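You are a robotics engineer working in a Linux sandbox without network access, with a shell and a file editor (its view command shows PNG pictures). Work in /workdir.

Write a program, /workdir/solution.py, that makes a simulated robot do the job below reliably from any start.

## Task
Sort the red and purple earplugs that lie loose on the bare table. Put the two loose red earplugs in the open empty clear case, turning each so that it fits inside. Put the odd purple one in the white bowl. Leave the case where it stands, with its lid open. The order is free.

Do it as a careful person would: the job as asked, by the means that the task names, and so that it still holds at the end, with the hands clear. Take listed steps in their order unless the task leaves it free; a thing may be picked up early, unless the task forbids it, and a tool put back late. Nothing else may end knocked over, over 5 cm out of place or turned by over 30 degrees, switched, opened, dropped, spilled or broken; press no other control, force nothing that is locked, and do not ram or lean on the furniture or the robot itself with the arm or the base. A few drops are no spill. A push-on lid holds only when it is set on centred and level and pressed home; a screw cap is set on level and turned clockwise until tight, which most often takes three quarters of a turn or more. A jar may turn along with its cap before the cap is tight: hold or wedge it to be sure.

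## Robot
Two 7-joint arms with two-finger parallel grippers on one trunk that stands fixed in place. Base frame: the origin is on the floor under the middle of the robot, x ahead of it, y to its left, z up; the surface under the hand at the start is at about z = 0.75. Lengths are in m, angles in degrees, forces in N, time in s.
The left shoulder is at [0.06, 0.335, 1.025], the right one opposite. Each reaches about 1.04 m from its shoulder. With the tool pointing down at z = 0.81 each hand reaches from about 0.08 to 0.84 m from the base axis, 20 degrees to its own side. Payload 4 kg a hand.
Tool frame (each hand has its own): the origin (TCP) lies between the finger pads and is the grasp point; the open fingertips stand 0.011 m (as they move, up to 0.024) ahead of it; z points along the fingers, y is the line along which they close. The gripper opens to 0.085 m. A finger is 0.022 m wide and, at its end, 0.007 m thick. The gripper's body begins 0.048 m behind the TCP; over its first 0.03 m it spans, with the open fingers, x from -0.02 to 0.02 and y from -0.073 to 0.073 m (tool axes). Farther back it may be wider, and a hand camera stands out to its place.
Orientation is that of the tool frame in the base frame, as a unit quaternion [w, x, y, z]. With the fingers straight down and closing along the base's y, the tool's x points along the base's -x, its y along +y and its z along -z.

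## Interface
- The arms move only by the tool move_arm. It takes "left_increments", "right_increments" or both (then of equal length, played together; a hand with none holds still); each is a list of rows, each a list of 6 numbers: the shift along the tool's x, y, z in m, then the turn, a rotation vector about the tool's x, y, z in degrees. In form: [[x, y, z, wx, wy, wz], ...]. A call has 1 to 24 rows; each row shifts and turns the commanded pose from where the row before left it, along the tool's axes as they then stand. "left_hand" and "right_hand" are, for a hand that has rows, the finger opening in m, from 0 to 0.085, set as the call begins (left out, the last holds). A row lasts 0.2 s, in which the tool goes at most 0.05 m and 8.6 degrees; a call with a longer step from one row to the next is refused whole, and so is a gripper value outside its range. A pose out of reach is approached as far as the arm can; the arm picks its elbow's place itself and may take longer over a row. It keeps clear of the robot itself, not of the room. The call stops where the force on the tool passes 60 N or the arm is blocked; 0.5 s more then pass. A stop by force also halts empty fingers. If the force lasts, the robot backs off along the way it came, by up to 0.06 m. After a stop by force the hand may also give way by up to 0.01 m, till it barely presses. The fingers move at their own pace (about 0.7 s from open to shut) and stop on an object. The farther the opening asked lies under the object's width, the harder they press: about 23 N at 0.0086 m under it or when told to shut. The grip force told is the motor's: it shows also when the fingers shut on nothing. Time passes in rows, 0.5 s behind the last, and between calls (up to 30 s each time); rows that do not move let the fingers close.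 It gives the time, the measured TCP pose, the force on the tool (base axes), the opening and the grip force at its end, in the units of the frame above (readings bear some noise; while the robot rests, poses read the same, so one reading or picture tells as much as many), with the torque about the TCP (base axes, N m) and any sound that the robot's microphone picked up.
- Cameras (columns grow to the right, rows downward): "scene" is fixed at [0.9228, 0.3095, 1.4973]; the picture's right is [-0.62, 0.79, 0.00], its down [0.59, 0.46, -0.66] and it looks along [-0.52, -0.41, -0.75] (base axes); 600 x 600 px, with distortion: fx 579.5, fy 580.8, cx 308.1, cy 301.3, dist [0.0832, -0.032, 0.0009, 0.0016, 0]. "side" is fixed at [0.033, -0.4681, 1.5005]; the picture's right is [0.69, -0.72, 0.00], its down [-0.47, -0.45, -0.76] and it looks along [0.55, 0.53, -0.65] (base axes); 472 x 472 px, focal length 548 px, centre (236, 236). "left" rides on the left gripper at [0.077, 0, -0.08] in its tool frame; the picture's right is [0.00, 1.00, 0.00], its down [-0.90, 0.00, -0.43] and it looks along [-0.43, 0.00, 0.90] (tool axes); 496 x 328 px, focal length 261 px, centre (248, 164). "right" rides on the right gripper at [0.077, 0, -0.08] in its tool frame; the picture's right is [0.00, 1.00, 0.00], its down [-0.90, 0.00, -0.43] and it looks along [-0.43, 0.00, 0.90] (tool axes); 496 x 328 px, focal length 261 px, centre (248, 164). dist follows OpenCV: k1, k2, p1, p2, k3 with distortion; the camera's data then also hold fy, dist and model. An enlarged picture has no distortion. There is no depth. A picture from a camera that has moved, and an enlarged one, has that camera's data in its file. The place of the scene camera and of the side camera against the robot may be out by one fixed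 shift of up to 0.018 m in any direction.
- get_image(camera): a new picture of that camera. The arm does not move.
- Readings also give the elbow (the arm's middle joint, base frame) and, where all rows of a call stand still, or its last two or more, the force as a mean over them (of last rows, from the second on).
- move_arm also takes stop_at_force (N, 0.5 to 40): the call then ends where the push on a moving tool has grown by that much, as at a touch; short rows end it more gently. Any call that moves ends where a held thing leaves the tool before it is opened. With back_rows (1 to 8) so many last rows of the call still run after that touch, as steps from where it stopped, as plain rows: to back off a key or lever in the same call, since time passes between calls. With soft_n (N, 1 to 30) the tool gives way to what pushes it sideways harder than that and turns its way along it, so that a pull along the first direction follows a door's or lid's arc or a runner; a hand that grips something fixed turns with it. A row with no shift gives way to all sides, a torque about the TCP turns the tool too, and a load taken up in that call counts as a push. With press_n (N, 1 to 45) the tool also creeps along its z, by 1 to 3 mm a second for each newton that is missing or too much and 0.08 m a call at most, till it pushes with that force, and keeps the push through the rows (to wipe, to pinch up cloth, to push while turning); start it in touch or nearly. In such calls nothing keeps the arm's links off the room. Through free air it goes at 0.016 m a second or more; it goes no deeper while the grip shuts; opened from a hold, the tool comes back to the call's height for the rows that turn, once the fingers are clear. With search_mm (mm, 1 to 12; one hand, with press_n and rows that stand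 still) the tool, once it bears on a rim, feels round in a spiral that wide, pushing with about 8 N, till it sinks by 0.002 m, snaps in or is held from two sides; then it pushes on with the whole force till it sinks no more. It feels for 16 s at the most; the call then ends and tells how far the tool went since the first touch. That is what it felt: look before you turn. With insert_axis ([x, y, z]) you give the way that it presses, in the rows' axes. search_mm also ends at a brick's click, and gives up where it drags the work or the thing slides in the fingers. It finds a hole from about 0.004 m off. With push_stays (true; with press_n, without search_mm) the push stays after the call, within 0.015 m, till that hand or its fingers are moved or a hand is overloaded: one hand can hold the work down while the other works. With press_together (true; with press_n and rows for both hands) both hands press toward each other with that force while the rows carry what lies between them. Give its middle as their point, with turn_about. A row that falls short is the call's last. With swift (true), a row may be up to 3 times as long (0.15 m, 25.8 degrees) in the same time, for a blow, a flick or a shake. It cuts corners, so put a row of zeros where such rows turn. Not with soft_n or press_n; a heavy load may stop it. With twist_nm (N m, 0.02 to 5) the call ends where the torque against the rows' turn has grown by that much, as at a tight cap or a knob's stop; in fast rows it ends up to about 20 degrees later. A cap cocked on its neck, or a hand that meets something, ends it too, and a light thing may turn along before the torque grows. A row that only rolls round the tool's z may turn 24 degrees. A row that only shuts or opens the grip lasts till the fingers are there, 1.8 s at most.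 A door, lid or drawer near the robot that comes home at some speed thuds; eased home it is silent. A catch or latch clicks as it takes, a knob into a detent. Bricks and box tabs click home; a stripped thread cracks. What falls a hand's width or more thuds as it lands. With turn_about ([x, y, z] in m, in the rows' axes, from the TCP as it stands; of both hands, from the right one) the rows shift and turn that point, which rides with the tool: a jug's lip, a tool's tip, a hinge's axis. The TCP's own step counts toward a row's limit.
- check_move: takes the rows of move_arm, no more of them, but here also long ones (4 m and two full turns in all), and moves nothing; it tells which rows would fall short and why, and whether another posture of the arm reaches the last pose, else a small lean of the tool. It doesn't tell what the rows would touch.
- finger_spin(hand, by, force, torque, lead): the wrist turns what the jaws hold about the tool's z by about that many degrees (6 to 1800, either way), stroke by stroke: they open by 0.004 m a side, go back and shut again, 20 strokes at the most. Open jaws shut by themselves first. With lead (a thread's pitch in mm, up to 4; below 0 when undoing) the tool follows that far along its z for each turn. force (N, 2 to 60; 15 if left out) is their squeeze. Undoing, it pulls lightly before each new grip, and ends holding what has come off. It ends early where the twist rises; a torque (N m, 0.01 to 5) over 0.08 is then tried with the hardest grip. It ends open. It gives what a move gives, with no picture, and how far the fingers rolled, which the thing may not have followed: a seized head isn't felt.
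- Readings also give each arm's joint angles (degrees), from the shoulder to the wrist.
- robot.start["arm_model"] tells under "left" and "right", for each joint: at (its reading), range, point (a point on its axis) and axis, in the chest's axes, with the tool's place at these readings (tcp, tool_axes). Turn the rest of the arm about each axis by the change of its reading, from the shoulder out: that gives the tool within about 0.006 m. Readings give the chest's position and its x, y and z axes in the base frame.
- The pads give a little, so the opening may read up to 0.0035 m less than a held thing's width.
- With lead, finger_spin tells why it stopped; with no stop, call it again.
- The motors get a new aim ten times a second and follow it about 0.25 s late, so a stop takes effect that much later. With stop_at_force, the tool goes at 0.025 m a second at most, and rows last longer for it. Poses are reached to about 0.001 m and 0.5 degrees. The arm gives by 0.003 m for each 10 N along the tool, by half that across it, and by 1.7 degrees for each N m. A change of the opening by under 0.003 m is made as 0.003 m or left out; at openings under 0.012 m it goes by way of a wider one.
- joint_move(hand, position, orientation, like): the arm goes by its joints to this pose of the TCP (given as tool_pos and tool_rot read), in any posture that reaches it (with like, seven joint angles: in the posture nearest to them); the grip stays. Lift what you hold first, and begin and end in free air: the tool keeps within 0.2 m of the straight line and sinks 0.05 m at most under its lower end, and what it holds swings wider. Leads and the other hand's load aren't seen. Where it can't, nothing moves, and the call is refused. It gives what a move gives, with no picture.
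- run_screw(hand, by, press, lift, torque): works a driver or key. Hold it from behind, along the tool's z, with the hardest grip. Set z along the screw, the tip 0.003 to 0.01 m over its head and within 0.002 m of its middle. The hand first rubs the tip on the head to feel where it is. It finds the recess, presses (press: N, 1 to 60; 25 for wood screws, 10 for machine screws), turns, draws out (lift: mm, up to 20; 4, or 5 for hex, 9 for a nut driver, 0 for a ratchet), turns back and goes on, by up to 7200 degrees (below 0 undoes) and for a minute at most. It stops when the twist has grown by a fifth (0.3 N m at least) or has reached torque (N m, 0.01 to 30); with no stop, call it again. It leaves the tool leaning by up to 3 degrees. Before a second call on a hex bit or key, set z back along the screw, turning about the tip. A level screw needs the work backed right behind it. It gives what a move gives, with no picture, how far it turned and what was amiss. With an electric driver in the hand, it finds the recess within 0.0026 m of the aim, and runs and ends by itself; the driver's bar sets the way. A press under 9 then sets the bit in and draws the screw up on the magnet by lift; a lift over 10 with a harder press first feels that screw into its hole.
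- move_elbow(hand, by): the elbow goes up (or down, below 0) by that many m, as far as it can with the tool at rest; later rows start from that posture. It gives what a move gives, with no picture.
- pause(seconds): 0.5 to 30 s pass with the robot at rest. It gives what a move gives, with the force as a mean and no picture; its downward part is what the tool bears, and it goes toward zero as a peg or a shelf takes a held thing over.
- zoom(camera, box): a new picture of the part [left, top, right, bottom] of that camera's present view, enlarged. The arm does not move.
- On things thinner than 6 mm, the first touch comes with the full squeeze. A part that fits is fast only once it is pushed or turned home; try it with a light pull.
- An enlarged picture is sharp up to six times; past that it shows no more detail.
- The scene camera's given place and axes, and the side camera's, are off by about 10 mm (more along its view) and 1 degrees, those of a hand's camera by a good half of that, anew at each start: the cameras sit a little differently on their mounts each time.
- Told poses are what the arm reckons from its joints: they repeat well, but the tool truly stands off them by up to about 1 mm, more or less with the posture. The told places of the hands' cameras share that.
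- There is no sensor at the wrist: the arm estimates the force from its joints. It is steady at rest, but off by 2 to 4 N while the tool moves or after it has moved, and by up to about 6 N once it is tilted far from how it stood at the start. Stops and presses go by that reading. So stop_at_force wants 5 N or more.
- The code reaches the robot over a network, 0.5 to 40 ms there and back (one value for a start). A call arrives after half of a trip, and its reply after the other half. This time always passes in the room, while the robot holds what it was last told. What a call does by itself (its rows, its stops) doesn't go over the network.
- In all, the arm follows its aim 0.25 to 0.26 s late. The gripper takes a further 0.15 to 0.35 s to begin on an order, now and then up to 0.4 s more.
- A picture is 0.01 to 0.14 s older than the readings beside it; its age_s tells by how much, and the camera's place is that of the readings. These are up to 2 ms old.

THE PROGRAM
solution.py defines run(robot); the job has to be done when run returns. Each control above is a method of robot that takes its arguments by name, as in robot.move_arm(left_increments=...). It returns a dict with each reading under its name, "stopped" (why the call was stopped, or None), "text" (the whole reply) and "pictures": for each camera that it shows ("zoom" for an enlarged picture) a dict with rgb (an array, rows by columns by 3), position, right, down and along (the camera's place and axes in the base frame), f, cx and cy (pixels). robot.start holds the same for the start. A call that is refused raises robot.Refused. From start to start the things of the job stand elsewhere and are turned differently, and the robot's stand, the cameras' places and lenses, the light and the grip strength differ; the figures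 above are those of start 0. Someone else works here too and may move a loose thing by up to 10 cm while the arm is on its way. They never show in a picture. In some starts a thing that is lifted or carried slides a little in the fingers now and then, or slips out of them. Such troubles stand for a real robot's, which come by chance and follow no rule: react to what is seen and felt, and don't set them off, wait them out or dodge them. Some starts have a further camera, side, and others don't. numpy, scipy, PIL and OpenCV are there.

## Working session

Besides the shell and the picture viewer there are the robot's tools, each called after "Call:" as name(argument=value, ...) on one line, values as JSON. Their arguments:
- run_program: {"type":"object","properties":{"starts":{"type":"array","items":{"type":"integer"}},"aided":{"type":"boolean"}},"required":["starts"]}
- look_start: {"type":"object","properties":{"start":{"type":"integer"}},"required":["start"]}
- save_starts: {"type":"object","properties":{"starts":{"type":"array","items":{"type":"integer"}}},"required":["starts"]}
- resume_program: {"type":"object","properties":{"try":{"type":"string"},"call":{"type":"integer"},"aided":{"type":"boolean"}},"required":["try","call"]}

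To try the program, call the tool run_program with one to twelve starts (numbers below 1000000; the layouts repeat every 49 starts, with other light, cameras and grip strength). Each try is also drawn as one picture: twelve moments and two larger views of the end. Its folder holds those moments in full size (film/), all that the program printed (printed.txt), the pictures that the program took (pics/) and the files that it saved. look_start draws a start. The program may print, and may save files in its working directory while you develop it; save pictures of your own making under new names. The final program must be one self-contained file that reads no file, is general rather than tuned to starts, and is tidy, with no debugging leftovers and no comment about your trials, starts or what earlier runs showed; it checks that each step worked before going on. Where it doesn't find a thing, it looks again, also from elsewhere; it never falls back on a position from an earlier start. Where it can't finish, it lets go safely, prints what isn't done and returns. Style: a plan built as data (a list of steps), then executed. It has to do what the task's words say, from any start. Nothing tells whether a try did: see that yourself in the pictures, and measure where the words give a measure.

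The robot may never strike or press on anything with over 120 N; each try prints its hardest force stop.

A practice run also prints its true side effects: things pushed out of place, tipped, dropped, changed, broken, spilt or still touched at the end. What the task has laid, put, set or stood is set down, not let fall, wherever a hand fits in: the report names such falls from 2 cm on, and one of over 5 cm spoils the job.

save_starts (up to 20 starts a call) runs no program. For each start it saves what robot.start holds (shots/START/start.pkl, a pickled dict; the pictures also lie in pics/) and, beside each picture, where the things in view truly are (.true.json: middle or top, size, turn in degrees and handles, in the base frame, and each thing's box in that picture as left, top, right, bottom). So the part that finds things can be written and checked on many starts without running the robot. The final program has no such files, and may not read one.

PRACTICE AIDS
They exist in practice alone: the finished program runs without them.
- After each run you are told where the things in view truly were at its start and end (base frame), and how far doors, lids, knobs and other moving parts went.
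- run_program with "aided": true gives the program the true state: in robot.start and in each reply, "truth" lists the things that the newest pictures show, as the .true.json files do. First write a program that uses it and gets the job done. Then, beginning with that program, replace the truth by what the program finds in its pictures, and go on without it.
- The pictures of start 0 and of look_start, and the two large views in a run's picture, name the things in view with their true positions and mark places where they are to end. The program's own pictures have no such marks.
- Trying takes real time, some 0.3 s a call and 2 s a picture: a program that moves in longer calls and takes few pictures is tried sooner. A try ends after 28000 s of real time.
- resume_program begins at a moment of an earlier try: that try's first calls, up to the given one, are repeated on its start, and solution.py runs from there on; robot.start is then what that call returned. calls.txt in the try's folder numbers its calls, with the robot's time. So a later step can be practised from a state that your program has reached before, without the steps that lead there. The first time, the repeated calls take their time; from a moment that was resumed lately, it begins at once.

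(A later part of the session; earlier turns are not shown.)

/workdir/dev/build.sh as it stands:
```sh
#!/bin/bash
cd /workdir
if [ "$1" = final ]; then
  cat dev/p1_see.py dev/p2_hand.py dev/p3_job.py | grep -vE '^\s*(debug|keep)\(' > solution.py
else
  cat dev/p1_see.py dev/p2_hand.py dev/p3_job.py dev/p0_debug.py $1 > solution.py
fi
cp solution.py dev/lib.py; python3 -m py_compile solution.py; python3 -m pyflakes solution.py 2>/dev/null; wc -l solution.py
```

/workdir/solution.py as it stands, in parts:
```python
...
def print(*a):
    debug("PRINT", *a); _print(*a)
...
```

Call:
run_program(starts=[12547,5138,494956,21])

```text
start 12547: the program ran to its end; ended at 270 s after 145 calls; force stops 0; side effects: none; picture: runs/027_start12547/film.png
truly, at the start (base frame, m): earplug middle [0.515, -0.113, 0.755], turned -82.0 degrees; spare case middle [0.563, -0.133, 0.755], turned -69.0 degrees; earplug middle [0.837, 0.22, 0.755], turned 16.0 degrees; earplug middle [0.68, 0.354, 0.755], turned 138.0 degrees; bowl middle [0.492, -0.244, 0.773], turned -7.0 degrees; jar lid middle [0.63, -0.4, 0.859], turned 180.0 degrees; case lid middle [0.596, -0.121, 0.767], turned to 145.3 degrees (shut 0.0, open 170.0); sorting tray middle [0.58, 0.33, 0.761], turned -88.0 degrees; knobbed jar middle [0.63, -0.4, 0.8], turned 180.0 degrees; case lid middle [0.695, -0.1, 0.784], turned to -0.0 degrees (shut 0.0, open 170.0); earplug middle [0.689, -0.102, 0.775], turned -79.0 degrees; case lid middle [0.697, -0.137, 0.766], turned to -0.0 degrees (shut 0.0, open 170.0); earplug middle [0.691, -0.139, 0.758], turned -80.0 degrees; earplug case middle [0.696, -0.1, 0.773], turned -172.0 degrees; earplug middle [0.702, -0.099, 0.775], turned 101.0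 degrees; earplug case middle [0.697, -0.138, 0.756], turned -173.0 degrees
truly, at the end (base frame, m): earplug middle [0.564, -0.14, 0.757], turned 21.0 degrees; spare case middle [0.563, -0.133, 0.755], turned -69.0 degrees; earplug middle [0.56, -0.127, 0.757], turned 22.0 degrees; earplug middle [0.493, -0.246, 0.762], turned 127.0 degrees; bowl middle [0.492, -0.244, 0.773], turned -7.0 degrees; jar lid middle [0.63, -0.4, 0.859], turned 180.0 degrees; knobbed jar middle [0.63, -0.4, 0.8], turned 180.0 degrees; spare zip bag middle [0.577, 0.603, 0.751]; sorting tray middle [0.58, 0.33, 0.761], turned -88.0 degrees
truly, parts that move: case lid turns from 0 (shut) to 170 (open) degrees: 145.3 at the start, 145.3 to 145.3 on the way, 145.3 at the end; case lid turns from 0 (shut) to 170 (open) degrees: -0 at the start, -0 to -0 on the way, -0 at the end; case lid turns from 0 (shut) to 170 (open) degrees: -0 at the start, -0 to -0 on the way, -0 at the end; kitchen scale tare button slides from 0 (shut) to 2 (open) mm: -0 at the start, -0 to -0 on the way, -0 at the end; case lid turns from 0 (shut) to 170 (open) degrees: -0 at the start, -0 to -0 on the way, -0 at the end; case lid turns from 0 (shut) to 170 (open) degrees: -0 at the start, -0 to -0 on the way, -0 at the end; case lid turns from 0 (shut) to 170 (open) degrees: -0 at the start, -0 to -0 on the way, -0 at the end; case lid turns from 0 (shut) to 170 (open) degrees: -0 at the start, -0 to -0 on the way, -0 at the end
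done: the purple earplug in the white bowl
done: the first red earplug in the case
done: the second red earplug in the case
done: the purple earplug still in the white bowl

start 5138: the program ran to its end; ended at 273 s after 145 calls; force stops 0; side effects: none; picture: runs/027_start5138/film.png
truly, at the start (base frame, m): earplug middle [0.844, -0.098, 0.755], turned -133.0 degrees; spare case middle [0.756, -0.023, 0.755], turned 124.0 degrees; earplug middle [0.854, 0.153, 0.755], turned 11.0 degrees; earplug middle [0.706, 0.152, 0.755], turned -84.0 degrees; bowl middle [0.484, -0.179, 0.773], turned -108.0 degrees; jar lid middle [0.63, -0.45, 0.859], turned 180.0 degrees; knobbed jar middle [0.63, -0.45, 0.8], turned 180.0 degrees; case lid middle [0.695, -0.15, 0.784], turned to -0.0 degrees (shut 0.0, open 170.0); earplug middle [0.689, -0.152, 0.775], turned -79.0 degrees; case lid middle [0.697, -0.187, 0.766], turned to -0.0 degrees (shut 0.0, open 170.0); earplug middle [0.691, -0.189, 0.758], turned -80.0 degrees; earplug case middle [0.695, -0.15, 0.773], turned -172.0 degrees; earplug middle [0.702, -0.149, 0.775], turned 101.0 degrees; case lid middle [0.694, -0.113, 0.784], turned to -0.0 degrees (shut 0.0, open 170.0); earplug middle [0.694, -0.12, 0.775], turned 3.0 degrees; earplug middle [0.704, -0.186, 0.758], turned 100.0 degrees
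truly, at the end (base frame, m): earplug middle [0.753, -0.016, 0.757], turned -146.0 degrees; spare case middle [0.756, -0.023, 0.755], turned 124.0 degrees; earplug middle [0.761, -0.029, 0.757], turned 33.0 degrees; earplug middle [0.485, -0.176, 0.762], turned -51.0 degrees; bowl middle [0.484, -0.179, 0.773], turned -108.0 degrees; jar lid middle [0.63, -0.45, 0.859], turned 180.0 degrees; knobbed jar middle [0.63, -0.45, 0.8], turned 180.0 degrees; sorting tray middle [0.58, 0.28, 0.761], turned -88.0 degrees
truly, parts that move: case lid turns from 0 (shut) to 170 (open) degrees: -0 at the start, -0 to -0 on the way, -0 at the end; case lid turns from 0 (shut) to 170 (open) degrees: -0 at the start, -0 to -0 on the way, -0 at the end; case lid turns from 0 (shut) to 170 (open) degrees: -0 at the start, -0 to -0 on the way, -0 at the end; kitchen scale tare button slides from 0 (shut) to 2 (open) mm: -0 at the start, -0 to -0 on the way, -0 at the end; case lid turns from 0 (shut) to 170 (open) degrees: 145.3 at the start, 145.3 to 145.3 on the way, 145.3 at the end; case lid turns from 0 (shut) to 170 (open) degrees: 145.3 at the start, 145.3 to 145.3 on the way, 145.3 at the end; case lid turns from 0 (shut) to 170 (open) degrees: -0 at the start, -0 to -0 on the way, -0 at the end; case lid turns from 0 (shut) to 170 (open) degrees: -0 at the start, -0 to -0 on the way, -0 at the end
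done: the purple earplug in the white bowl
done: the first red earplug in the case
done: the second red earplug in the case
done: the purple earplug still in the white bowl

start 494956: the program ran to its end; ended at 279 s after 153 calls; force stops 0; side effects: none; picture: runs/027_start494956/film.png
truly, at the start (base frame, m): earplug middle [0.804, -0.044, 0.755], turned 78.0 degrees; spare case middle [0.676, -0.046, 0.755], turned -110.0 degrees; earplug middle [0.845, 0.165, 0.755], turned -143.0 degrees; earplug middle [0.538, 0.353, 0.755], turned 170.0 degrees; bowl middle [0.562, -0.083, 0.773], turned 115.0 degrees; sorting tray middle [0.63, 0.28, 0.761], turned -88.0 degrees
truly, at the end (base frame, m): earplug middle [0.676, -0.055, 0.757], turned -20.0 degrees; spare case middle [0.676, -0.046, 0.755], turned -110.0 degrees; earplug middle [0.679, -0.04, 0.757], turned 157.0 degrees; earplug middle [0.562, -0.084, 0.762], turned 140.0 degrees; bowl middle [0.562, -0.083, 0.773], turned 115.0 degrees; jar lid middle [0.68, -0.45, 0.859], turned 180.0 degrees; spare zip bag middle [0.627, 0.553, 0.751]; knobbed jar middle [0.68, -0.45, 0.8], turned 180.0 degrees; sorting tray middle [0.63, 0.28, 0.761], turned -88.0 degrees
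truly, parts that move: case lid turns from 0 (shut) to 170 (open) degrees: 145.3 at the start, 145.3 to 145.4 on the way, 145.4 at the end; case lid turns from 0 (shut) to 170 (open) degrees: -0 at the start, -0 to -0 on the way, -0 at the end; case lid turns from 0 (shut) to 170 (open) degrees: -0 at the start, -0 to -0 on the way, -0 at the end; case lid turns from 0 (shut) to 170 (open) degrees: -0 at the start, -0 to -0 on the way, -0 at the end; case lid turns from 0 (shut) to 170 (open) degrees: -0 at the start, -0 to -0 on the way, -0 at the end; case lid turns from 0 (shut) to 170 (open) degrees: -0 at the start, -0 to -0 on the way, -0 at the end; case lid turns from 0 (shut) to 170 (open) degrees: -0 at the start, -0 to -0 on the way, -0 at the end; case lid turns from 0 (shut) to 170 (open) degrees: -0 at the start, -0 to -0 on the way, -0 at the end
done: the purple earplug in the white bowl
done: the first red earplug in the case
done: the second red earplug in the case
done: the purple earplug still in the white bowl

start 21: the program ran to its end; ended at 300 s after 155 calls; force stops 0; side effects: none; picture: runs/027_start21/film.png
truly, at the start (base frame, m): earplug middle [0.875, 0.006, 0.755], turned -109.0 degrees; spare case middle [0.689, -0.043, 0.755], turned 41.0 degrees; earplug middle [0.667, 0.351, 0.755], turned -75.0 degrees; earplug middle [0.676, 0.262, 0.755], turned -21.0 degrees; bowl middle [0.509, -0.264, 0.773], turned 116.0 degrees; sorting tray middle [0.58, 0.28, 0.761], turned -88.0 degrees; earplug middle [0.755, 0.291, 0.76]; case lid middle [0.694, -0.113, 0.784], turned to -0.0 degrees (shut 0.0, open 170.0); case lid middle [0.695, -0.15, 0.784], turned to -0.0 degrees (shut 0.0, open 170.0);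 earplug middle [0.764, 0.245, 0.76]; earplug middle [0.689, -0.152, 0.775], turned -79.0 degrees; earplug middle [0.694, -0.12, 0.775], turned 3.0 degrees; earplug middle [0.693, -0.106, 0.775], turned -177.0 degrees; case lid middle [0.666, -0.016, 0.767], turned to 145.3 degrees (shut 0.0, open 170.0); earplug case middle [0.694, -0.113, 0.773], turned -90.0 degrees; earplug middle [0.766, 0.336, 0.76]
truly, at the end (base frame, m): earplug middle [0.694, -0.037, 0.757], turned 131.0 degrees; spare case middle [0.689, -0.043, 0.755], turned 41.0 degrees; earplug middle [0.68, -0.048, 0.758], turned -51.0 degrees; earplug middle [0.51, -0.261, 0.762], turned -52.0 degrees; bowl middle [0.509, -0.264, 0.773], turned 116.0 degrees; jar lid middle [0.63, -0.45, 0.859], turned 180.0 degrees; spare zip bag middle [0.577, 0.553, 0.751]; knobbed jar middle [0.63, -0.45, 0.8], turned 180.0 degrees; sorting tray middle [0.58, 0.28, 0.761], turned -88.0 degrees; kitchen scale tare button middle [0.729, 0.495, 0.769], slid to -0.0 (shut 0.0, open 0.002)
truly, parts that move: case lid turns from 0 (shut) to 170 (open) degrees: -0 at the start, -0 to -0 on the way, -0 at the end; case lid turns from 0 (shut) to 170 (open) degrees: -0 at the start, -0 to -0 on the way, -0 at the end; case lid turns from 0 (shut) to 170 (open) degrees: 145.3 at the start, 145.3 to 145.4 on the way, 145.4 at the end; kitchen scale tare button slides from 0 (shut) to 2 (open) mm: -0 at the start, -0 to -0 on the way, -0 at the end; case lid turns from 0 (shut) to 170 (open) degrees: 145.3 at the start, 145.3 to 145.3 on the way, 145.3 at the end; case lid turns from 0 (shut) to 170 (open) degrees: -0 at the start, -0 to -0 on the way, -0 at the end; case lid turns from 0 (shut) to 170 (open) degrees: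 -0 at the start, -0 to -0 on the way, -0 at the end; case lid turns from 0 (shut) to 170 (open) degrees: -0 at the start, -0 to -0 on the way, -0 at the end
done: the purple earplug in the white bowl
done: the first red earplug in the case
done: the second red earplug in the case
done: the purple earplug still in the white bowl
```

```bash
cd /workdir; for s in 12547 5138 494956 21; do echo == $s; grep -E "leads|case guesses|\] case |release|PRINT the|STOP" runs/027_start$s/log.txt | cut -c1-230; done
```

```text
== 12547
[5 t17 c4] leads {red: [[ 0.507 -0.102  0.755], [0.832 0.227 0.756]], purple: [[0.68  0.361 0.756]], case: [[0.941 0.144 0.761], [ 0.557 -0.121  0.761]], bowl: [[ 0.48  -0.236  0.756]]}
[43 t80 c5] release Pose([ 492.1 -244.2  761.8] yaw -53 lean [ 2. -2.]) [ 0.375  0.158 -0.125] 0.0086 None
[71 t137 c8] release Pose([540.    0.  753.4] yaw 0 lean [0. 0.]) [-0.201  0.046  0.5  ] 0.009 None
[77 t146 c11] case guesses [Case([942.5 243.3] yaw 92.2 s 0.001), Case([943.  240.8] yaw 176.8 s 0.001), Case([1026.5   89.7] yaw -3.3 s 0.000)]
[79 t151 c12] case guesses [Case([ 564.3 -132.4] yaw 20.8 s 0.046), Case([ 564.3 -132.5] yaw -68.9 s 0.024), Case([ 564.2 -132.5] yaw 109.4 s 0.024)]
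[83 t158 c15] case Case([ 563.2 -133.2] yaw 20.8 s 0.163) Case([ 563.7 -133. ] yaw 20.5 s 0.169) [0.11, 0.16, 0.17, 0.27]
[100 t186 c16] case again [-0.304  0.224  0.   ] 0.3993 0.1597
[105 t191 c16] release Pose([ 565.8 -139.9  762.4] yaw 21 lean [0. 0.]) [-0.208  0.202  0.6  ] 0.0097 None
[111 t201 c20] case Case([ 563.1 -132.9] yaw 20.7 s 0.152) Case([ 563.4 -133.1] yaw 20.5 s 0.152) [0.09, 0.13, 0.15, 0.25]
[130 t238 c26] case again [-0.082 -0.004  0.   ] 0.1756 0.1171
[135 t243 c26] release Pose([ 560.6 -126.5  767. ] yaw 21 lean [14.  5.]) [-0.083  0.246 -0.135] 0.009 None
[141 t254 c30] case Case([ 562.9 -133.2] yaw 20.9 s 0.148) Case([ 563.3 -133. ] yaw 20.5 s 0.140) [0.09, 0.1, 0.14, 0.24]
== 5138
[5 t16 c4] leads {red: [[ 0.853 -0.096  0.755], [0.857 0.153 0.755]], purple: [[0.711 0.149 0.755]], case: [[ 0.939 -0.576  0.761], [ 0.763 -0.024  0.761], [0.953 0.028 0.761], [ 0.987 -0.066  0.761]], bowl: [[ 0.492 -0.186  0.756
[43 t80 c6] release Pose([ 484.  -178.   761.9] yaw -50 lean [0. 0.]) [ 0.453 -0.018 -0.9  ] 0.0089 None
[67 t119 c9] case guesses [Case([ 788.1 -535. ] yaw 166.1 s 0.015), Case([ 788.6 -534.8] yaw -111.0 s 0.009), Case([ 910.5 -620.1] yaw -90.1 s 0.003)]
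[71 t127 c12] case Case([ 801.4 -552.2] yaw 8.5 s 0.010) Case([ 801.4 -551.1] yaw 9.8 s 0.002) [0, 0.01]
[73 t133 c13] case guesses [Case([757.6 -22.5] yaw -145.9 s 0.048), Case([728.5 -41.5] yaw 32.2 s 0.035), Case([757.7 -22.5] yaw -55.1 s 0.025)]
[77 t141 c16] case Case([757.8 -22.7] yaw -145.8 s 0.162) Case([757.6 -22.2] yaw -145.3 s 0.167) [0.06, 0.08, 0.16, 0.3]
[94 t168 c18] case again [ 0.34  -0.069  0.   ] 0.0198 0.1564
[99 t173 c18] release Pose([753.8 -16.3 766.3] yaw 34 lean [17. 12.]) [-0.317  0.196  0.122] 0.0092 None
[105 t184 c22] case Case([757.7 -23. ] yaw -145.9 s 0.152) Case([757.8 -22.3] yaw -145.5 s 0.165) [0.07, 0.08, 0.15, 0.29]
[126 t228 c26] case again [-1.52 -0.5   0.  ] -0.006712 0.1521
[131 t233 c26] release Pose([759.8 -28.6 769.2] yaw 35 lean [18.  5.]) [ 0.36  -0.178  0.791] 0.0092 None
[139 t250 c30] case Case([757.6 -22.7] yaw -145.7 s 0.143) Case([757.8 -22.1] yaw -145.3 s 0.162) [0.04, 0.05, 0.14, 0.28]
== 494956
[5 t18 c4] leads {red: [[ 0.823 -0.036  0.755], [0.863 0.177 0.755]], purple: [[0.551 0.362 0.755]], case: [[ 0.977 -0.365  0.761], [ 0.971 -0.242  0.761]], bowl: [[ 0.58  -0.074  0.756]]}
[42 t77 c5] release Pose([562.  -82.  761.9] yaw -40 lean [0. 0.]) [-0.162 -0.729 -0.2  ] 0.0094 None
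[66 t115 c9] case guesses [Case([1062.  -467.8] yaw -3.3 s 0.001), Case([1064.4 -408.2] yaw 179.5 s 0.000), Case([1062.8 -351.2] yaw 1.0 s 0.000)]
[68 t118 c10] case guesses [Case([1056.  -193.8] yaw 11.5 s 0.000), Case([1058.4 -191.7] yaw -88.3 s 0.000), Case([1058.3 -185.4] yaw -92.5 s 0.000)]
[71 t124 c13] leads {red: [[ 0.804 -0.044  0.755], [0.846 0.167 0.756]], purple: [[ 0.562 -0.083  0.756]], case: [[ 0.977 -0.405  0.761], [ 0.966 -0.342  0.761], [ 0.972 -0.234  0.761]], bowl: [[ 0.562 -0.082  0.756]]}
[73 t132 c14] case guesses [Case([1060.9 -360.2] yaw -173.9 s 0.001), Case([1060.7 -360.4] yaw -82.6 s 0.001), Case([1061.  -360.6] yaw 9.2 s 0.001)]
[75 t134 c15] case guesses [Case([1050.2 -478.3] yaw -9.9 s 0.001), Case([1052.6 -516.8] yaw 0.9 s 0.000), Case([1053.1 -516.6] yaw 88.1 s 0.000)]
[77 t137 c16] case guesses [Case([1061.9  -63.8] yaw 8.6 s 0.000), Case([1061.8  -63.8] yaw 8.6 s 0.000), Case([1061.4 -167. ] yaw -3.3 s 0.000)]
[79 t141 c17] case guesses [Case([350.1  14.3] yaw 178.1 s 0.006), Case([343.3  46.7] yaw 175.8 s 0.005), Case([ 490.2 -104.6] yaw -26.0 s 0.004)]
[81 t144 c18] case guesses [Case([676.3 -45.3] yaw -20.5 s 0.051), Case([676.2 -45.3] yaw 68.6 s 0.029), Case([676.2 -45.2] yaw -110.9 s 0.028)]
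[85 t152 c21] case Case([676.  -44.9] yaw -19.7 s 0.191) Case([675.7 -45. ] yaw -20.4 s 0.179) [0.1, 0.11, 0.18, 0.32]
[102 t183 c23] case again [-0.244  0.519  0.   ] 0.2974 0.1725
[107 t188 c24] release Pose([673.  -51.5 766.9] yaw -20 lean [23. -8.]) [-0.207 -0.311  0.132] 0.0082 None
[113 t197 c27] case Case([675.8 -44.9] yaw -19.5 s 0.168) Case([675.9 -44.9] yaw -20.4 s 0.165) [0.08, 0.11, 0.16, 0.3]
[134 t237 c32] case again [ 0.248 -0.305  0.   ] 0.09769 0.1284
[139 t242 c32] release Pose([682.1 -40.5 768.1] yaw -20 lean [20. -7.]) [ 0.208 -0.298 -0.011] 0.0074 None
[147 t258 c35] case Case([676.2 -44.8] yaw -19.5 s 0.169) Case([676.1 -44.8] yaw -20.5 s 0.155) [0.06, 0.11, 0.16, 0.3]
== 21
[5 t18 c3] leads {red: [[0.876 0.017 0.755], [0.664 0.364 0.755]], purple: [[0.673 0.273 0.755]], case: [[ 0.688 -0.033  0.761], [ 0.948 -0.006  0.761], [0.948 0.06  0.761]], bowl: [[ 0.504 -0.26   0.756]]}
[43 t80 c5] release Pose([ 508.2 -264.3  763.1] yaw -53 lean [ 4. -5.]) [-1.06 -0.22  0.53] 0.0088 None
[67 t120 c8] case guesses [Case([688.9 -43.2] yaw 131.0 s 0.047), Case([664.8 -17.6] yaw -44.7 s 0.030), Case([688.9 -43.2] yaw -139.6 s 0.019)]
[71 t128 c10] case Case([689.1 -43.5] yaw 130.8 s 0.138) Case([689.4 -42.9] yaw 130.9 s 0.128) [0.08, 0.12, 0.13, 0.25]
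[88 t158 c12] case again [-0.341  0.163  0.   ] -0.1331 0.1509
[93 t164 c12] release Pose([697.2 -41.2 769.3] yaw -49 lean [ 26. -29.]) [0.198 0.451 0.465] 0.0084 None
[99 t173 c15] case Case([689.7 -43.5] yaw 130.5 s 0.124) Case([689.3 -42.9] yaw 131.0 s 0.115) [0.08, 0.1, 0.11, 0.23]
[115 t211 c21] case Case([689.5 -43.2] yaw 130.5 s 0.135) Case([689.4 -43.2] yaw 130.7 s 0.112) [0.08, 0.11, 0.12, 0.25]
[136 t254 c26] case again [-0.954 -0.625  0.   ] -0.1802 0.1505
[141 t259 c26] release Pose([683.6 -48.1 764.8] yaw -50 lean [ 2. -2.]) [-0.593  0.57  -0.242] 0.0092 None
[149 t277 c29] case Case([689.7 -43.4] yaw 131.0 s 0.115) Case([689.8 -42.9] yaw 131.0 s 0.093) [0.06, 0.08, 0.09, 0.22]
```

```bash
cd /workdir && grep -h "case guesses" runs/0*/log.txt | sed -E 's/.*case guesses \[Case\(\[([^]]*)\] yaw [-0-9.]+ s ([-0-9.]+)\).*/\2/' | grep -E '^[-0-9.]+$' | sort -n | uniq -c | awk '{printf "%s:%s ", $2, $1}'; echo; grep -H "case guesses" runs/0*/log.txt | grep -E "guesses \[Case\([^)]*s 0\.0(1|2[0-5])[0-9]?\)" | cut -c1-220
```

```text
0.000:2 0.001:5 0.003:3 0.004:1 0.006:1 0.007:1 0.015:1 0.018:1 0.025:1 0.029:2 0.033:1 0.038:1 0.042:1 0.043:3 0.044:1 0.045:1 0.046:1 0.047:5 0.048:4 0.049:3 0.050:5 0.051:7 0.052:5 0.053:6 0.054:4 0.055:4 0.056:5 0.057:7 0.058:9 0.059:3 0.060:5 0.061:7 0.062:5 0.063:5 0.064:5 0.065:2 0.066:1 0.067:2 0.068:2 0.072:1 0.079:1 
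runs/014_start15/log.txt:[122 t218 c44] case guesses [Case([740.2  -5.7] yaw 133.5 s 0.018), Case([740.   -5.4] yaw -133.0 s 0.012), Case([739.8  -5.7] yaw 46.7 s 0.012)]
runs/014_start15/log.txt:[149 t283 c68] case guesses [Case([718.5  19.4] yaw -42.3 s 0.025), Case([742.5  -4.4] yaw 133.1 s 0.020), Case([741.8  -4.4] yaw 47.2 s 0.013)]
runs/027_start5138/log.txt:[67 t119 c9] case guesses [Case([ 788.1 -535. ] yaw 166.1 s 0.015), Case([ 788.6 -534.8] yaw -111.0 s 0.009), Case([ 910.5 -620.1] yaw -90.1 s 0.003)]
```

```bash
cd /workdir && cat dev/mkfault.py dev/x_fault.py; grep -h "FAULTS *=" -r runs/024_start*/ 2>/dev/null | head -2; grep -H "FAULT \[" runs/024_start*/log.txt | cut -c1-160
```

```text
"""python3 dev/mkfault.py "{start: [(kind, nth, args...)]}" builds solution.py with injected faults"""
import sys, pickle, subprocess, numpy as np
spec = eval(sys.argv[1]); out = {}
for s, f in spec.items():
    st = pickle.load(open(f"/workdir/shots/{s}/start.pkl", "rb"))
    out[tuple(np.round(np.r_[st["left_tool_pos"], st["right_tool_pos"]], 4).tolist())] = f
assert len(out) == len(spec)
open("/tmp/x.py", "w").write(open("/workdir/dev/x_fault.py").read() + f"FAULTS = {out!r}\n")
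subprocess.run(["/workdir/dev/build.sh", "/tmp/x.py"])


# ---------------------------------------------------------------- dev only: fault injection (FAULTS is filled in by dev/mkfault.py)
_F = [[]]
_N = {}
def _hit(kind):
    _N[kind] = _N.get(kind, 0) + 1
    for f in _F[0]:
        if f[0] == kind and f[1] == _N[kind]:
            debug("FAULT", f); return f[2:]
def _truth(tag):
    t = _ROBOT[3] or []
    debug("TRUTH", tag, [(x["name"][:7], np.round(1000 * np.array(x["centre"])).tolist(), x.get("yaw"), x.get("tilt"), x.get("foot_top_z")) for x in t
                         if x["name"] == "spare case" or x["name"] == "earplug" and any(y["name"] == "spare case" and gap(y["centre"], x["centre"]) < 0.05 for y in t)])
_release, _carry, _pick, _cal, _inspect_case, _pic, _pib = Job.release, Job.carry, Job.pick, Hand.calibrate, Job.inspect_case, Job.put_in_case, Job.put_in_bowl
def _shift_case(job, d):
    job.case = Case(job.case.centre + d, job.case.yaw, job.case.score); job.slots = [(p + d, y, c) for p, y, c in job.slots]
    job.leads["case"] = [job.case.centre]; job.at_home["case"] = [replace(p, centre=p.centre + d) for p in job.at_home["case"]]
def release(self, pose):
    if self.case and gap(pose.tip, self.case.centre) < 0.03:
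        f = _hit("bias")   # toward hinge, outward from the middle, yaw, up   (mm, mm, deg, mm)
        if f:
            local = self.case.local(pose.tip); side = np.sign(local[1]) or 1
            pose = Pose(pose.tip + turn(self.case.yaw) @ [f[0] / 1000, side * f[1] / 1000, f[3] / 1000], pose.yaw + f[2], pose.lean)
            self.carrier.move(pose.shifted([0, 0, 0.014]), step=0.015)
    _release(self, pose)
def carry(self, goal):
    f = _hit("drop")
    if f:
        hand = self.carrier
        mid = Pose(hand.pose.tip + f[0] * (goal.tip - hand.pose.tip), hand.pose.yaw + f[0] * (goal.yaw - hand.pose.yaw), hand.pose.lean + f[0] * (goal.lean - hand.pose.lean))
        _carry(self, mid); a = hand.asked; hand.set_opening(0.02); hand.set_opening(a)
        raise Setback("injected slip")
    _carry(self, goal)
def pick(self, hand, plug, others=(), strangers=()):
    f = _hit("plug")
    if f: plug = replace(plug, centre=plug.centre + [f[0] / 1000, f[1] / 1000, 0])
    _pick(self, hand, plug, others, strangers)
def calibrate(self, plug):
    f = _hit("cal")
    if f: plug = replace(plug, centre=plug.centre + [f[0] / 1000, f[1] / 1000, 0])
    _cal(self, plug)
def inspect_case(self, hand):
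    f = _hit("case2")
    if f: _shift_case(self, np.array([f[0] / 1000, f[1] / 1000, 0]))
    _inspect_case(self, hand); _truth("case")
def put_in_case(self, pose):
    f = _hit("case")
    if f: d = np.array([f[0] / 1000, f[1] / 1000, 0]); _shift_case(self, d); pose = pose.shifted(d)
    _pic(self, pose)
def put_in_bowl(self, pose):
    f = _hit("bowl")
    if f: d = np.array([f[0] / 1000, f[1] / 1000, 0]); self.bowl = self.bowl + d; self.leads["bowl"] = [self.bowl]; pose = pose.shifted(d)
    _pib(self, pose)
Job.release, Job.carry, Job.pick, Hand.calibrate, Job.inspect_case, Job.put_in_case, Job.put_in_bowl = release, carry, pick, calibrate, inspect_case, put_in_case, put_in_bowl
_run2 = run
def run(robot):
    key = min(FAULTS, key=lambda k: np.linalg.norm(np.array(k) - np.r_[robot.start["left_tool_pos"], robot.start["right_tool_pos"]]))
    _F[0] = FAULTS[key]; debug("FAULTS", _F[0])
    _run2(robot)
FAULTS = {(0.4237, 0.1779, 1.0843, 0.4044, -0.2193, 1.0878): [('bowl', 1, 30, 20), ('case', 1, 3.2, 0), ('case', 2, 0, 6)], (0.4178, 0.1915, 1.072, 0.4496, -0.0946, 1.0333): [('drop', 1, 0.5), ('drop', 3, 0.6)], (0.4657, 0.2804, 1.0553, 0.4275, -0.169, 1.0754): [('drop', 2, 0.9), ('bowl', 1, 8, 0)], (0.4312, 0.1593, 1.0983, 0.4916, -0.2328, 1.0083): [('case', 1, 60, -50), ('plug', 2, 50, 40), ('cal', 1, 40, -60)], (0.5192, 0.3519, 1.0229, 0.4485, -0.101, 1.0332): [('bowl', 1, -60, 70), ('case', 2, 12, 5), ('case2', 2, -70, 40)], (0.5001, 0.2139, 1.0378, 0.4249, -0.1753, 1.1012): [('drop', 1, 0.9), ('drop', 2, 0.97)]}
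FAULTS = {(0.4237, 0.1779, 1.0843, 0.4044, -0.2193, 1.0878): [('bowl', 1, 30, 20), ('case', 1, 3.2, 0), ('case', 2, 0, 6)], (0.4178, 0.1915, 1.072, 0.4496, -0.0946, 1.0333): [('drop', 1, 0.5), ('drop', 3, 0.6)], (0.4657, 0.2804, 1.0553, 0.4275, -0.169, 1.0754): [('drop', 2, 0.9), ('bowl', 1, 8, 0)], (0.4312, 0.1593, 1.0983, 0.4916, -0.2328, 1.0083): [('case', 1, 60, -50), ('plug', 2, 50, 40), ('cal', 1, 40, -60)], (0.5192, 0.3519, 1.0229, 0.4485, -0.101, 1.0332): [('bowl', 1, -60, 70), ('case', 2, 12, 5), ('case2', 2, -70, 40)], (0.5001, 0.2139, 1.0378, 0.4249, -0.1753, 1.1012): [('drop', 1, 0.9), ('drop', 2, 0.97)]}
runs/024_start31/log.txt:[39 t69 c7] FAULT [bowl, 1, 30, 20]
runs/024_start31/log.txt:[117 t201 c15] FAULT [case, 1, 3.2, 0]
runs/024_start31/log.txt:[163 t282 c26] FAULT [case, 2, 0, 6]
runs/024_start33/log.txt:[41 t70 c7] FAULT [drop, 1, 0.5]
runs/024_start33/log.txt:[97 t158 c13] FAULT [drop, 3, 0.6]
runs/024_start36/log.txt:[39 t71 c7] FAULT [bowl, 1, 8, 0]
runs/024_start36/log.txt:[70 t122 c12] FAULT [drop, 2, 0.9]
runs/024_start38/log.txt:[39 t69 c6] FAULT [drop, 1, 0.9]
runs/024_start38/log.txt:[70 t119 c12] FAULT [drop, 2, 0.97]
runs/024_start44/log.txt:[8 t25 c6] FAULT [cal, 1, 40, -60]
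runs/024_start44/log.txt:[70 t123 c14] FAULT [plug, 2, 50, 40]
runs/024_start44/log.txt:[95 t175 c28] FAULT [case, 1, 60, -50]
runs/024_start45/log.txt:[39 t65 c6] FAULT [bowl, 1, -60, 70]
runs/024_start45/log.txt:[110 t176 c16] FAULT [case2, 2, -70, 40]
runs/024_start45/log.txt:[137 t224 c26] FAULT [case, 2, 12, 5]
```

```bash
cd /workdir && python3 dev/mkfault.py "{30:[('bowl',1,-70,60),('case',1,-60,60),('case2',3,70,-60)], 34:[('cal',1,70,60),('plug',1,-60,70),('plug',3,80,-40)], 37:[('drop',1,0.6),('drop',3,0.3),('drop',5,0.8)], 40:[('case',2,50,-80),('plug',2,-50,-80)], 46:[('drop',2,0.95),('bowl',1,40,-50)], 47:[('drop',3,0.97),('case2',1,90,0)]}"
```

```text
1479 solution.py
```

Call:
run_program(starts=[30,34,37,40,46,47], aided=true)

```text
start 30: the program ran to its end; ended at 399 s after 226 calls; force stops 0; side effects: none; picture: runs/028_start30/film.png
truly, at the start (base frame, m): earplug middle [0.518, 0.055, 0.755], turned -126.0 degrees; spare case middle [0.49, -0.039, 0.755], turned 177.0 degrees; earplug middle [0.595, 0.141, 0.755], turned 148.0 degrees; earplug middle [0.485, 0.278, 0.755], turned -55.0 degrees; bowl middle [0.738, 0.011, 0.773], turned 96.0 degrees; case lid middle [0.488, -0.075, 0.767], turned to 145.3 degrees (shut 0.0, open 170.0); case lid middle [0.694, -0.113, 0.784], turned to -0.0 degrees (shut 0.0, open 170.0); earplug middle [0.693, -0.106, 0.775], turned -177.0 degrees; earplug middle [0.694, -0.12, 0.775], turned 3.0 degrees; case lid middle [0.695, -0.15, 0.784], turned to -0.0 degrees (shut 0.0, open 170.0); earplug case middle [0.694, -0.113, 0.773], turned -90.0 degrees; earplug middle [0.689, -0.152, 0.775], turned -79.0 degrees; case lid middle [0.694, -0.109, 0.766], turned to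 -0.0 degrees (shut 0.0, open 170.0); earplug middle [0.686, -0.111, 0.758], turned -81.0 degrees; earplug case middle [0.695, -0.15, 0.773], turned -172.0 degrees; earplug middle [0.702, -0.149, 0.775], turned 101.0 degrees
truly, at the end (base frame, m): earplug middle [0.483, -0.036, 0.757], turned -92.0 degrees; spare case middle [0.49, -0.039, 0.755], turned 177.0 degrees; earplug middle [0.496, -0.038, 0.757], turned -97.0 degrees; earplug middle [0.738, 0.01, 0.762], turned -24.0 degrees; bowl middle [0.738, 0.011, 0.773], turned 96.0 degrees; jar lid middle [0.63, -0.45, 0.859], turned 180.0 degrees; spare zip bag middle [0.577, 0.553, 0.751]; knobbed jar middle [0.63, -0.45, 0.8], turned 180.0 degrees; sorting tray middle [0.58, 0.28, 0.761], turned -88.0 degrees
truly, parts that move: case lid turns from 0 (shut) to 170 (open) degrees: 145.3 at the start, 145.3 to 145.3 on the way, 145.3 at the end; case lid turns from 0 (shut) to 170 (open) degrees: -0 at the start, -0 to -0 on the way, -0 at the end; case lid turns from 0 (shut) to 170 (open) degrees: -0 at the start, -0 to -0 on the way, -0 at the end; case lid turns from 0 (shut) to 170 (open) degrees: -0 at the start, -0 to -0 on the way, -0 at the end; kitchen scale tare button slides from 0 (shut) to 2 (open) mm: -0 at the start, -0 to -0 on the way, -0 at the end; case lid turns from 0 (shut) to 170 (open) degrees: 145.3 at the start, 145.3 to 145.3 on the way, 145.3 at the end; case lid turns from 0 (shut) to 170 (open) degrees: -0 at the start, -0 to -0 on the way, -0 at the end; case lid turns from 0 (shut) to 170 (open) degrees: -0 at the start, -0 to -0 on the way, -0 at the end
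the purple earplug in the white bowl: the bowl has moved
the first red earplug in the case: the case has moved
done: the purple earplug in the white bowl
done: the first red earplug in the case
done: the second red earplug in the case
done: the purple earplug still in the white bowl

start 34: the program ran to its end; ended at 308 s after 170 calls; force stops 0; side effects: none; picture: runs/028_start34/film.png
truly, at the start (base frame, m): earplug middle [0.79, -0.114, 0.755], turned 174.0 degrees; spare case middle [0.73, -0.033, 0.755], turned 168.0 degrees; earplug middle [0.663, 0.103, 0.755], turned -51.0 degrees; earplug middle [0.655, 0.066, 0.755], turned -176.0 degrees; bowl middle [0.48, -0.144, 0.773], turned 52.0 degrees; sorting tray middle [0.58, 0.23, 0.761], turned -88.0 degrees; case lid middle [0.694, -0.163, 0.784], turned to -0.0 degrees (shut 0.0, open 170.0); case lid middle [0.696, -0.2, 0.784], turned to -0.0 degrees (shut 0.0, open 170.0); earplug middle [0.689, -0.202, 0.775], turned -79.0 degrees; earplug middle [0.694, -0.169, 0.775], turned 3.0 degrees; earplug middle [0.693, -0.156, 0.775], turned -177.0 degrees; earplug case middle [0.694, -0.163, 0.773], turned -90.0 degrees; earplug case middle [0.696, -0.2, 0.773], turned -172.0 degrees; earplug middle [0.702, -0.198, 0.775], turned 101.0 degrees; case lid middle [0.694, -0.159, 0.766], turned to -0.0 degrees (shut 0.0, open 170.0); earplug middle [0.686, -0.161, 0.758], turned -81.0 degrees
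truly, at the end (base frame, m): earplug middle [0.738, -0.032, 0.757], turned -102.0 degrees; spare case middle [0.73, -0.033, 0.755], turned 168.0 degrees; earplug middle [0.723, -0.033, 0.757], turned 76.0 degrees; earplug middle [0.482, -0.147, 0.762], turned 131.0 degrees; bowl middle [0.48, -0.144, 0.773], turned 53.0 degrees; jar lid middle [0.63, -0.5, 0.859], turned 180.0 degrees; spare zip bag middle [0.577, 0.503, 0.751]; knobbed jar middle [0.63, -0.5, 0.8], turned 180.0 degrees; sorting tray middle [0.58, 0.23, 0.761], turned -88.0 degrees
truly, parts that move: case lid turns from 0 (shut) to 170 (open) degrees: -0 at the start, -0 to -0 on the way, -0 at the end; case lid turns from 0 (shut) to 170 (open) degrees: -0 at the start, -0 to -0 on the way, -0 at the end; case lid turns from 0 (shut) to 170 (open) degrees: -0 at the start, -0 to -0 on the way, -0 at the end; kitchen scale tare button slides from 0 (shut) to 2 (open) mm: -0 at the start, -0 to -0 on the way, -0 at the end; case lid turns from 0 (shut) to 170 (open) degrees: 145.3 at the start, 145.3 to 145.3 on the way, 145.3 at the end; case lid turns from 0 (shut) to 170 (open) degrees: 145.3 at the start, 145.3 to 145.3 on the way, 145.3 at the end; case lid turns from 0 (shut) to 170 (open) degrees: -0 at the start, -0 to -0 on the way, -0 at the end; case lid turns from 0 (shut) to 170 (open) degrees: -0 at the start, -0 to -0 on the way, -0 at the end
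the purple earplug in the white bowl: the purple earplug is no longer where it was
the purple earplug in the white bowl: the purple earplug has moved
the first red earplug in the case: the red earplug has moved
done: the purple earplug in the white bowl
done: the first red earplug in the case
done: the second red earplug in the case
done: the purple earplug still in the white bowl

start 37: the program ran to its end; ended at 377 s after 220 calls; force stops 0; side effects: none; picture: runs/028_start37/film.png
truly, at the start (base frame, m): earplug middle [0.885, 0.075, 0.755], turned 172.0 degrees; spare case middle [0.791, -0.026, 0.755], turned -109.0 degrees; earplug middle [0.924, 0.12, 0.755], turned 91.0 degrees; earplug middle [0.737, 0.276, 0.755], turned 113.0 degrees; bowl middle [0.585, -0.072, 0.773], turned 80.0 degrees; jar lid middle [0.68, -0.45, 0.859], turned 180.0 degrees; case lid middle [0.745, -0.15, 0.784], turned to -0.0 degrees (shut 0.0, open 170.0); earplug middle [0.739, -0.152, 0.775], turned -79.0 degrees; sorting tray middle [0.63, 0.28, 0.761], turned -88.0 degrees; case lid middle [0.744, -0.113, 0.784], turned to -0.0 degrees (shut 0.0, open 170.0); earplug case middle [0.745, -0.15, 0.773], turned -172.0 degrees; case lid middle [0.747, -0.187, 0.766], turned to -0.0 degrees (shut 0.0, open 170.0); earplug middle [0.752, -0.149, 0.775], turned 101.0 degrees; earplug middle [0.744, -0.12, 0.775], turned 3.0 degrees; earplug middle [0.741, -0.189, 0.758], turned -80.0 degrees; case lid middle [0.745, -0.146, 0.766], turned to -0.0 degrees (shut 0.0, open 170.0)
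truly, at the end (base frame, m): earplug middle [0.791, -0.034, 0.757], turned 160.0 degrees; spare case middle [0.791, -0.026, 0.755], turned -109.0 degrees; earplug middle [0.796, -0.02, 0.757], turned 158.0 degrees; earplug middle [0.587, -0.074, 0.762], turned 142.0 degrees; bowl middle [0.585, -0.072, 0.773], turned 80.0 degrees; jar lid middle [0.68, -0.45, 0.859], turned 180.0 degrees; spare zip bag middle [0.627, 0.553, 0.751]; knobbed jar middle [0.68, -0.45, 0.8], turned 180.0 degrees; sorting tray middle [0.63, 0.28, 0.761], turned -88.0 degrees
truly, parts that move: case lid turns from 0 (shut) to 170 (open) degrees: -0 at the start, -0 to -0 on the way, -0 at the end; case lid turns from 0 (shut) to 170 (open) degrees: -0 at the start, -0 to -0 on the way, -0 at the end; case lid turns from 0 (shut) to 170 (open) degrees: -0 at the start, -0 to -0 on the way, -0 at the end; case lid turns from 0 (shut) to 170 (open) degrees: -0 at the start, -0 to -0 on the way, -0 at the end; kitchen scale tare button slides from 0 (shut) to 2 (open) mm: -0 at the start, -0 to -0 on the way, -0 at the end; case lid turns from 0 (shut) to 170 (open) degrees: 145.3 at the start, 145.3 to 145.3 on the way, 145.3 at the end; case lid turns from 0 (shut) to 170 (open) degrees: -0 at the start, -0 to -0 on the way, -0 at the end; case lid turns from 0 (shut) to 170 (open) degrees: 145.3 at the start, 145.3 to 145.4 on the way, 145.4 at the end
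the purple earplug in the white bowl: injected slip
the first red earplug in the case: injected slip
the second red earplug in the case: injected slip
done: the purple earplug in the white bowl
done: the first red earplug in the case
done: the second red earplug in the case
done: the purple earplug still in the white bowl

start 40: the program ran to its end; ended at 374 s after 203 calls; force stops 0; side effects: none; picture: runs/028_start40/film.png
truly, at the start (base frame, m): earplug middle [0.539, 0.057, 0.755], turned -107.0 degrees; spare case middle [0.827, 0.019, 0.755], turned 120.0 degrees; earplug middle [0.59, 0.128, 0.755], turned 54.0 degrees; earplug middle [0.544, 0.125, 0.755], turned -5.0 degrees; bowl middle [0.579, -0.202, 0.773], turned -156.0 degrees; sorting tray middle [0.63, 0.28, 0.761], turned -88.0 degrees; spare zip bag middle [0.627, 0.553, 0.751]; earplug middle [0.805, 0.291, 0.76]; earplug middle [0.814, 0.245, 0.76]; earplug middle [0.816, 0.336, 0.76]
truly, at the end (base frame, m): earplug middle [0.823, 0.013, 0.757], turned 119.0 degrees; spare case middle [0.827, 0.019, 0.755], turned 120.0 degrees; earplug middle [0.834, 0.023, 0.757], turned -57.0 degrees; earplug middle [0.58, -0.205, 0.762], turned 13.0 degrees; bowl middle [0.579, -0.202, 0.773], turned -156.0 degrees; jar lid middle [0.68, -0.45, 0.859], turned 180.0 degrees; knobbed jar middle [0.68, -0.45, 0.8], turned 180.0 degrees; sorting tray middle [0.63, 0.28, 0.761], turned -88.0 degrees
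truly, parts that move: case lid turns from 0 (shut) to 170 (open) degrees: 145.3 at the start, 145.3 to 145.3 on the way, 145.3 at the end; case lid turns from 0 (shut) to 170 (open) degrees: -0 at the start, -0 to -0 on the way, -0 at the end; case lid turns from 0 (shut) to 170 (open) degrees: -0 at the start, -0 to -0 on the way, -0 at the end; case lid turns from 0 (shut) to 170 (open) degrees: 145.3 at the start, 145.3 to 145.3 on the way, 145.3 at the end; case lid turns from 0 (shut) to 170 (open) degrees: -0 at the start, -0 to -0 on the way, -0 at the end; case lid turns from 0 (shut) to 170 (open) degrees: -0 at the start, -0 to -0 on the way, -0 at the end; case lid turns from 0 (shut) to 170 (open) degrees: -0 at the start, -0 to -0 on the way, -0 at the end; case lid turns from 0 (shut) to 170 (open) degrees: -0 at the start, -0 to -0 on the way, -0 at the end
the first red earplug in the case: the red earplug has moved
the second red earplug in the case: the left hand fell 52 mm short
done: the purple earplug in the white bowl
done: the first red earplug in the case
done: the second red earplug in the case
done: the purple earplug still in the white bowl

start 46: the program ran to its end; ended at 282 s after 166 calls; force stops 0; side effects: none; picture: runs/028_start46/film.png
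truly, at the start (base frame, m): earplug middle [0.712, 0.016, 0.755], turned 56.0 degrees; spare case middle [0.548, -0.046, 0.755], turned -10.0 degrees; earplug middle [0.633, 0.093, 0.755], turned -141.0 degrees; earplug middle [0.68, 0.309, 0.755], turned 109.0 degrees; bowl middle [0.535, -0.29, 0.773], turned -74.0 degrees; case lid middle [0.696, -0.2, 0.784], turned to -0.0 degrees (shut 0.0, open 170.0); case lid middle [0.694, -0.163, 0.784], turned to -0.0 degrees (shut 0.0, open 170.0); earplug middle [0.689, -0.202, 0.775], turned -79.0 degrees; earplug middle [0.694, -0.169, 0.775], turned 3.0 degrees; earplug middle [0.693, -0.156, 0.775], turned -177.0 degrees; earplug case middle [0.696, -0.2, 0.773], turned -172.0 degrees; earplug case middle [0.694, -0.163, 0.773], turned -90.0 degrees; earplug middle [0.702, -0.198, 0.775], turned 101.0 degrees; case lid middle [0.554, -0.011, 0.767], turned to 145.3 degrees (shut 0.0, open 170.0); case lid middle [0.694, -0.159, 0.766], turned to -0.0 degrees (shut 0.0, open 170.0); earplug middle [0.686, -0.161, 0.758], turned -81.0 degrees
truly, at the end (base frame, m): earplug middle [0.54, -0.048, 0.757], turned 83.0 degrees; spare case middle [0.548, -0.046, 0.755], turned -10.0 degrees; earplug middle [0.556, -0.044, 0.757], turned -99.0 degrees; earplug middle [0.537, -0.289, 0.762], turned -175.0 degrees; bowl middle [0.535, -0.29, 0.773], turned -74.0 degrees; jar lid middle [0.63, -0.5, 0.859], turned 180.0 degrees; spare zip bag middle [0.577, 0.503, 0.751]; knobbed jar middle [0.63, -0.5, 0.8], turned 180.0 degrees; sorting tray middle [0.58, 0.23, 0.761], turned -88.0 degrees; kitchen scale tare button middle [0.729, 0.445, 0.769], slid to -0.0 (shut 0.0, open 0.002)
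truly, parts that move: case lid turns from 0 (shut) to 170 (open) degrees: -0 at the start, -0 to -0 on the way, -0 at the end; case lid turns from 0 (shut) to 170 (open) degrees: -0 at the start, -0 to -0 on the way, -0 at the end; case lid turns from 0 (shut) to 170 (open) degrees: 145.3 at the start, 145.3 to 145.4 on the way, 145.4 at the end; case lid turns from 0 (shut) to 170 (open) degrees: -0 at the start, -0 to -0 on the way, -0 at the end; kitchen scale tare button slides from 0 (shut) to 2 (open) mm: -0 at the start, -0 to -0 on the way, -0 at the end; case lid turns from 0 (shut) to 170 (open) degrees: -0 at the start, -0 to -0 on the way, -0 at the end; case lid turns from 0 (shut) to 170 (open) degrees: 145.3 at the start, 145.3 to 145.4 on the way, 145.4 at the end; case lid turns from 0 (shut) to 170 (open) degrees: -0 at the start, -0 to -0 on the way, -0 at the end
the purple earplug in the white bowl: the left hand fell 78 mm short
done: the purple earplug in the white bowl
done: the first red earplug in the case
done: the second red earplug in the case
done: the purple earplug still in the white bowl

start 47: the program crashed; ended at 91 s after 51 calls; force stops 0; side effects: none; picture: runs/028_start47/film.png
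truly, at the start (base frame, m): earplug middle [0.624, -0.005, 0.755], turned -58.0 degrees; spare case middle [0.78, 0.089, 0.755], turned -80.0 degrees; earplug middle [0.66, 0.111, 0.755], turned 68.0 degrees; earplug middle [0.584, 0.163, 0.755], turned 80.0 degrees; bowl middle [0.559, -0.129, 0.773], turned -139.0 degrees; sorting tray middle [0.63, 0.28, 0.761], turned -88.0 degrees; case lid middle [0.746, -0.15, 0.784], turned to -0.0 degrees (shut 0.0, open 170.0); earplug middle [0.739, -0.152, 0.775], turned -79.0 degrees; case lid middle [0.744, -0.113, 0.784], turned to -0.0 degrees (shut 0.0, open 170.0); earplug case middle [0.746, -0.15, 0.773], turned -172.0 degrees; earplug middle [0.744, -0.119, 0.775], turned 3.0 degrees; earplug middle [0.752, -0.148, 0.775], turned 101.0 degrees; case lid middle [0.747, -0.187, 0.766], turned to -0.0 degrees (shut 0.0, open 170.0); earplug middle [0.743, -0.106, 0.775], turned -177.0 degrees; case lid middle [0.745, -0.146, 0.766], turned to -0.0 degrees (shut 0.0, open 170.0); earplug case middle [0.744, -0.113, 0.773], turned -90.0 degrees
truly, at the end (base frame, m): earplug middle [0.624, -0.005, 0.755], turned -58.0 degrees; spare case middle [0.78, 0.089, 0.755], turned -80.0 degrees; earplug middle [0.66, 0.111, 0.755], turned 68.0 degrees; earplug middle [0.56, -0.128, 0.762], turned -42.0 degrees; bowl middle [0.559, -0.129, 0.773], turned -139.0 degrees; spare zip bag middle [0.627, 0.553, 0.751]; sorting tray middle [0.63, 0.28, 0.761], turned -88.0 degrees
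truly, parts that move: case lid turns from 0 (shut) to 170 (open) degrees: -0 at the start, -0 to -0 on the way, -0 at the end; case lid turns from 0 (shut) to 170 (open) degrees: -0 at the start, -0 to -0 on the way, -0 at the end; case lid turns from 0 (shut) to 170 (open) degrees: -0 at the start, -0 to -0 on the way, -0 at the end; case lid turns from 0 (shut) to 170 (open) degrees: -0 at the start, -0 to -0 on the way, -0 at the end; case lid turns from 0 (shut) to 170 (open) degrees: 145.3 at the start, 145.3 to 145.3 on the way, 145.3 at the end; case lid turns from 0 (shut) to 170 (open) degrees: -0 at the start, -0 to -0 on the way, -0 at the end; case lid turns from 0 (shut) to 170 (open) degrees: 145.3 at the start, 145.3 to 145.3 on the way, 145.3 at the end; kitchen scale tare button slides from 0 (shut) to 2 (open) mm: -0 at the start, -0 to -0 on the way, -0 at the end
done: the purple earplug in the white bowl
NOT DONE: the first red earplug in the case
NOT DONE: the second red earplug in the case
NOT DONE: the purple earplug still in the white bowl
Traceback (most recent call last):
  File "solution.py", line 1478, in run
    _run2(robot)
    ~~~~~^^^^^^^
  File "solution.py", line 1418, in run
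    _run(_Spy(robot))
    ~~~~^^^^^^^^^^^^^
  File "solution.py", line 1378, in run
    if job.carry_out(step):
       ~~~~~~~~~~~~~^^^^^^
  File "solution.py", line 1348, in carry_out
    self.advance(step)
    ~~~~~~~~~~~~^^^^^^
  File "solution.py", line 1339, in advance
    self.fetch(step)
    ~~~~~~~~~~^^^^^^
  File "solution.py", line 1327, in fetch
    self.inspect(hand, step.home)
    ~~~~~~~~~~~~^^^^^^^^^^^^^^^^^
  File "solution.py", line 1110, in inspect
    {"bowl": self.inspect_bowl, "case": self.inspect_case}[home](hand)
    ~~~~~~~~~~~~~~~~~~~~~~~~~~~~~~~~~~~~~~~~~~~~~~~~~~~~~~~~~~~~^^^^^^
  File "solution.py", line 1463, in inspect_case
    if f: _shift_case(self, np.array([f[0] / 1000, f[1] / 1000, 0]))
          ~~~~~~~~~~~^^^^^^^^^^^^^^^^^^^^^^^^^^^^^^^^^^^^^^^^^^^^^^^
  File "solution.py", line 1435, in _shift_case
    job.case = Case(job.case.centre + d, job.case.yaw, job.case.score); job.slots = [(p + d, y, c) for p, y, c in job.slots]
                    ^^^^^^^^^^^^^^^
AttributeError: 'NoneType' object has no attribute 'centre'
```

```bash
cd /workdir; dev/build.sh final && python3 dev/lint.py; cp solution.py dev/final_v4.py; grep -nE "debug|keep\(|open\(|pickle|truth|start [0-9]" solution.py; awk 'length>120' solution.py | wc -l; python3 -c "print([(s, s%49) for s in (20012,20118,20227,20333,20438,20541,20646,20759,20861,20967,21074,21180)])"
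```

```text
1361 solution.py
0
[(20012, 20), (20118, 28), (20227, 39), (20333, 47), (20438, 5), (20541, 10), (20646, 17), (20759, 32), (20861, 36), (20967, 44), (21074, 4), (21180, 12)]
```

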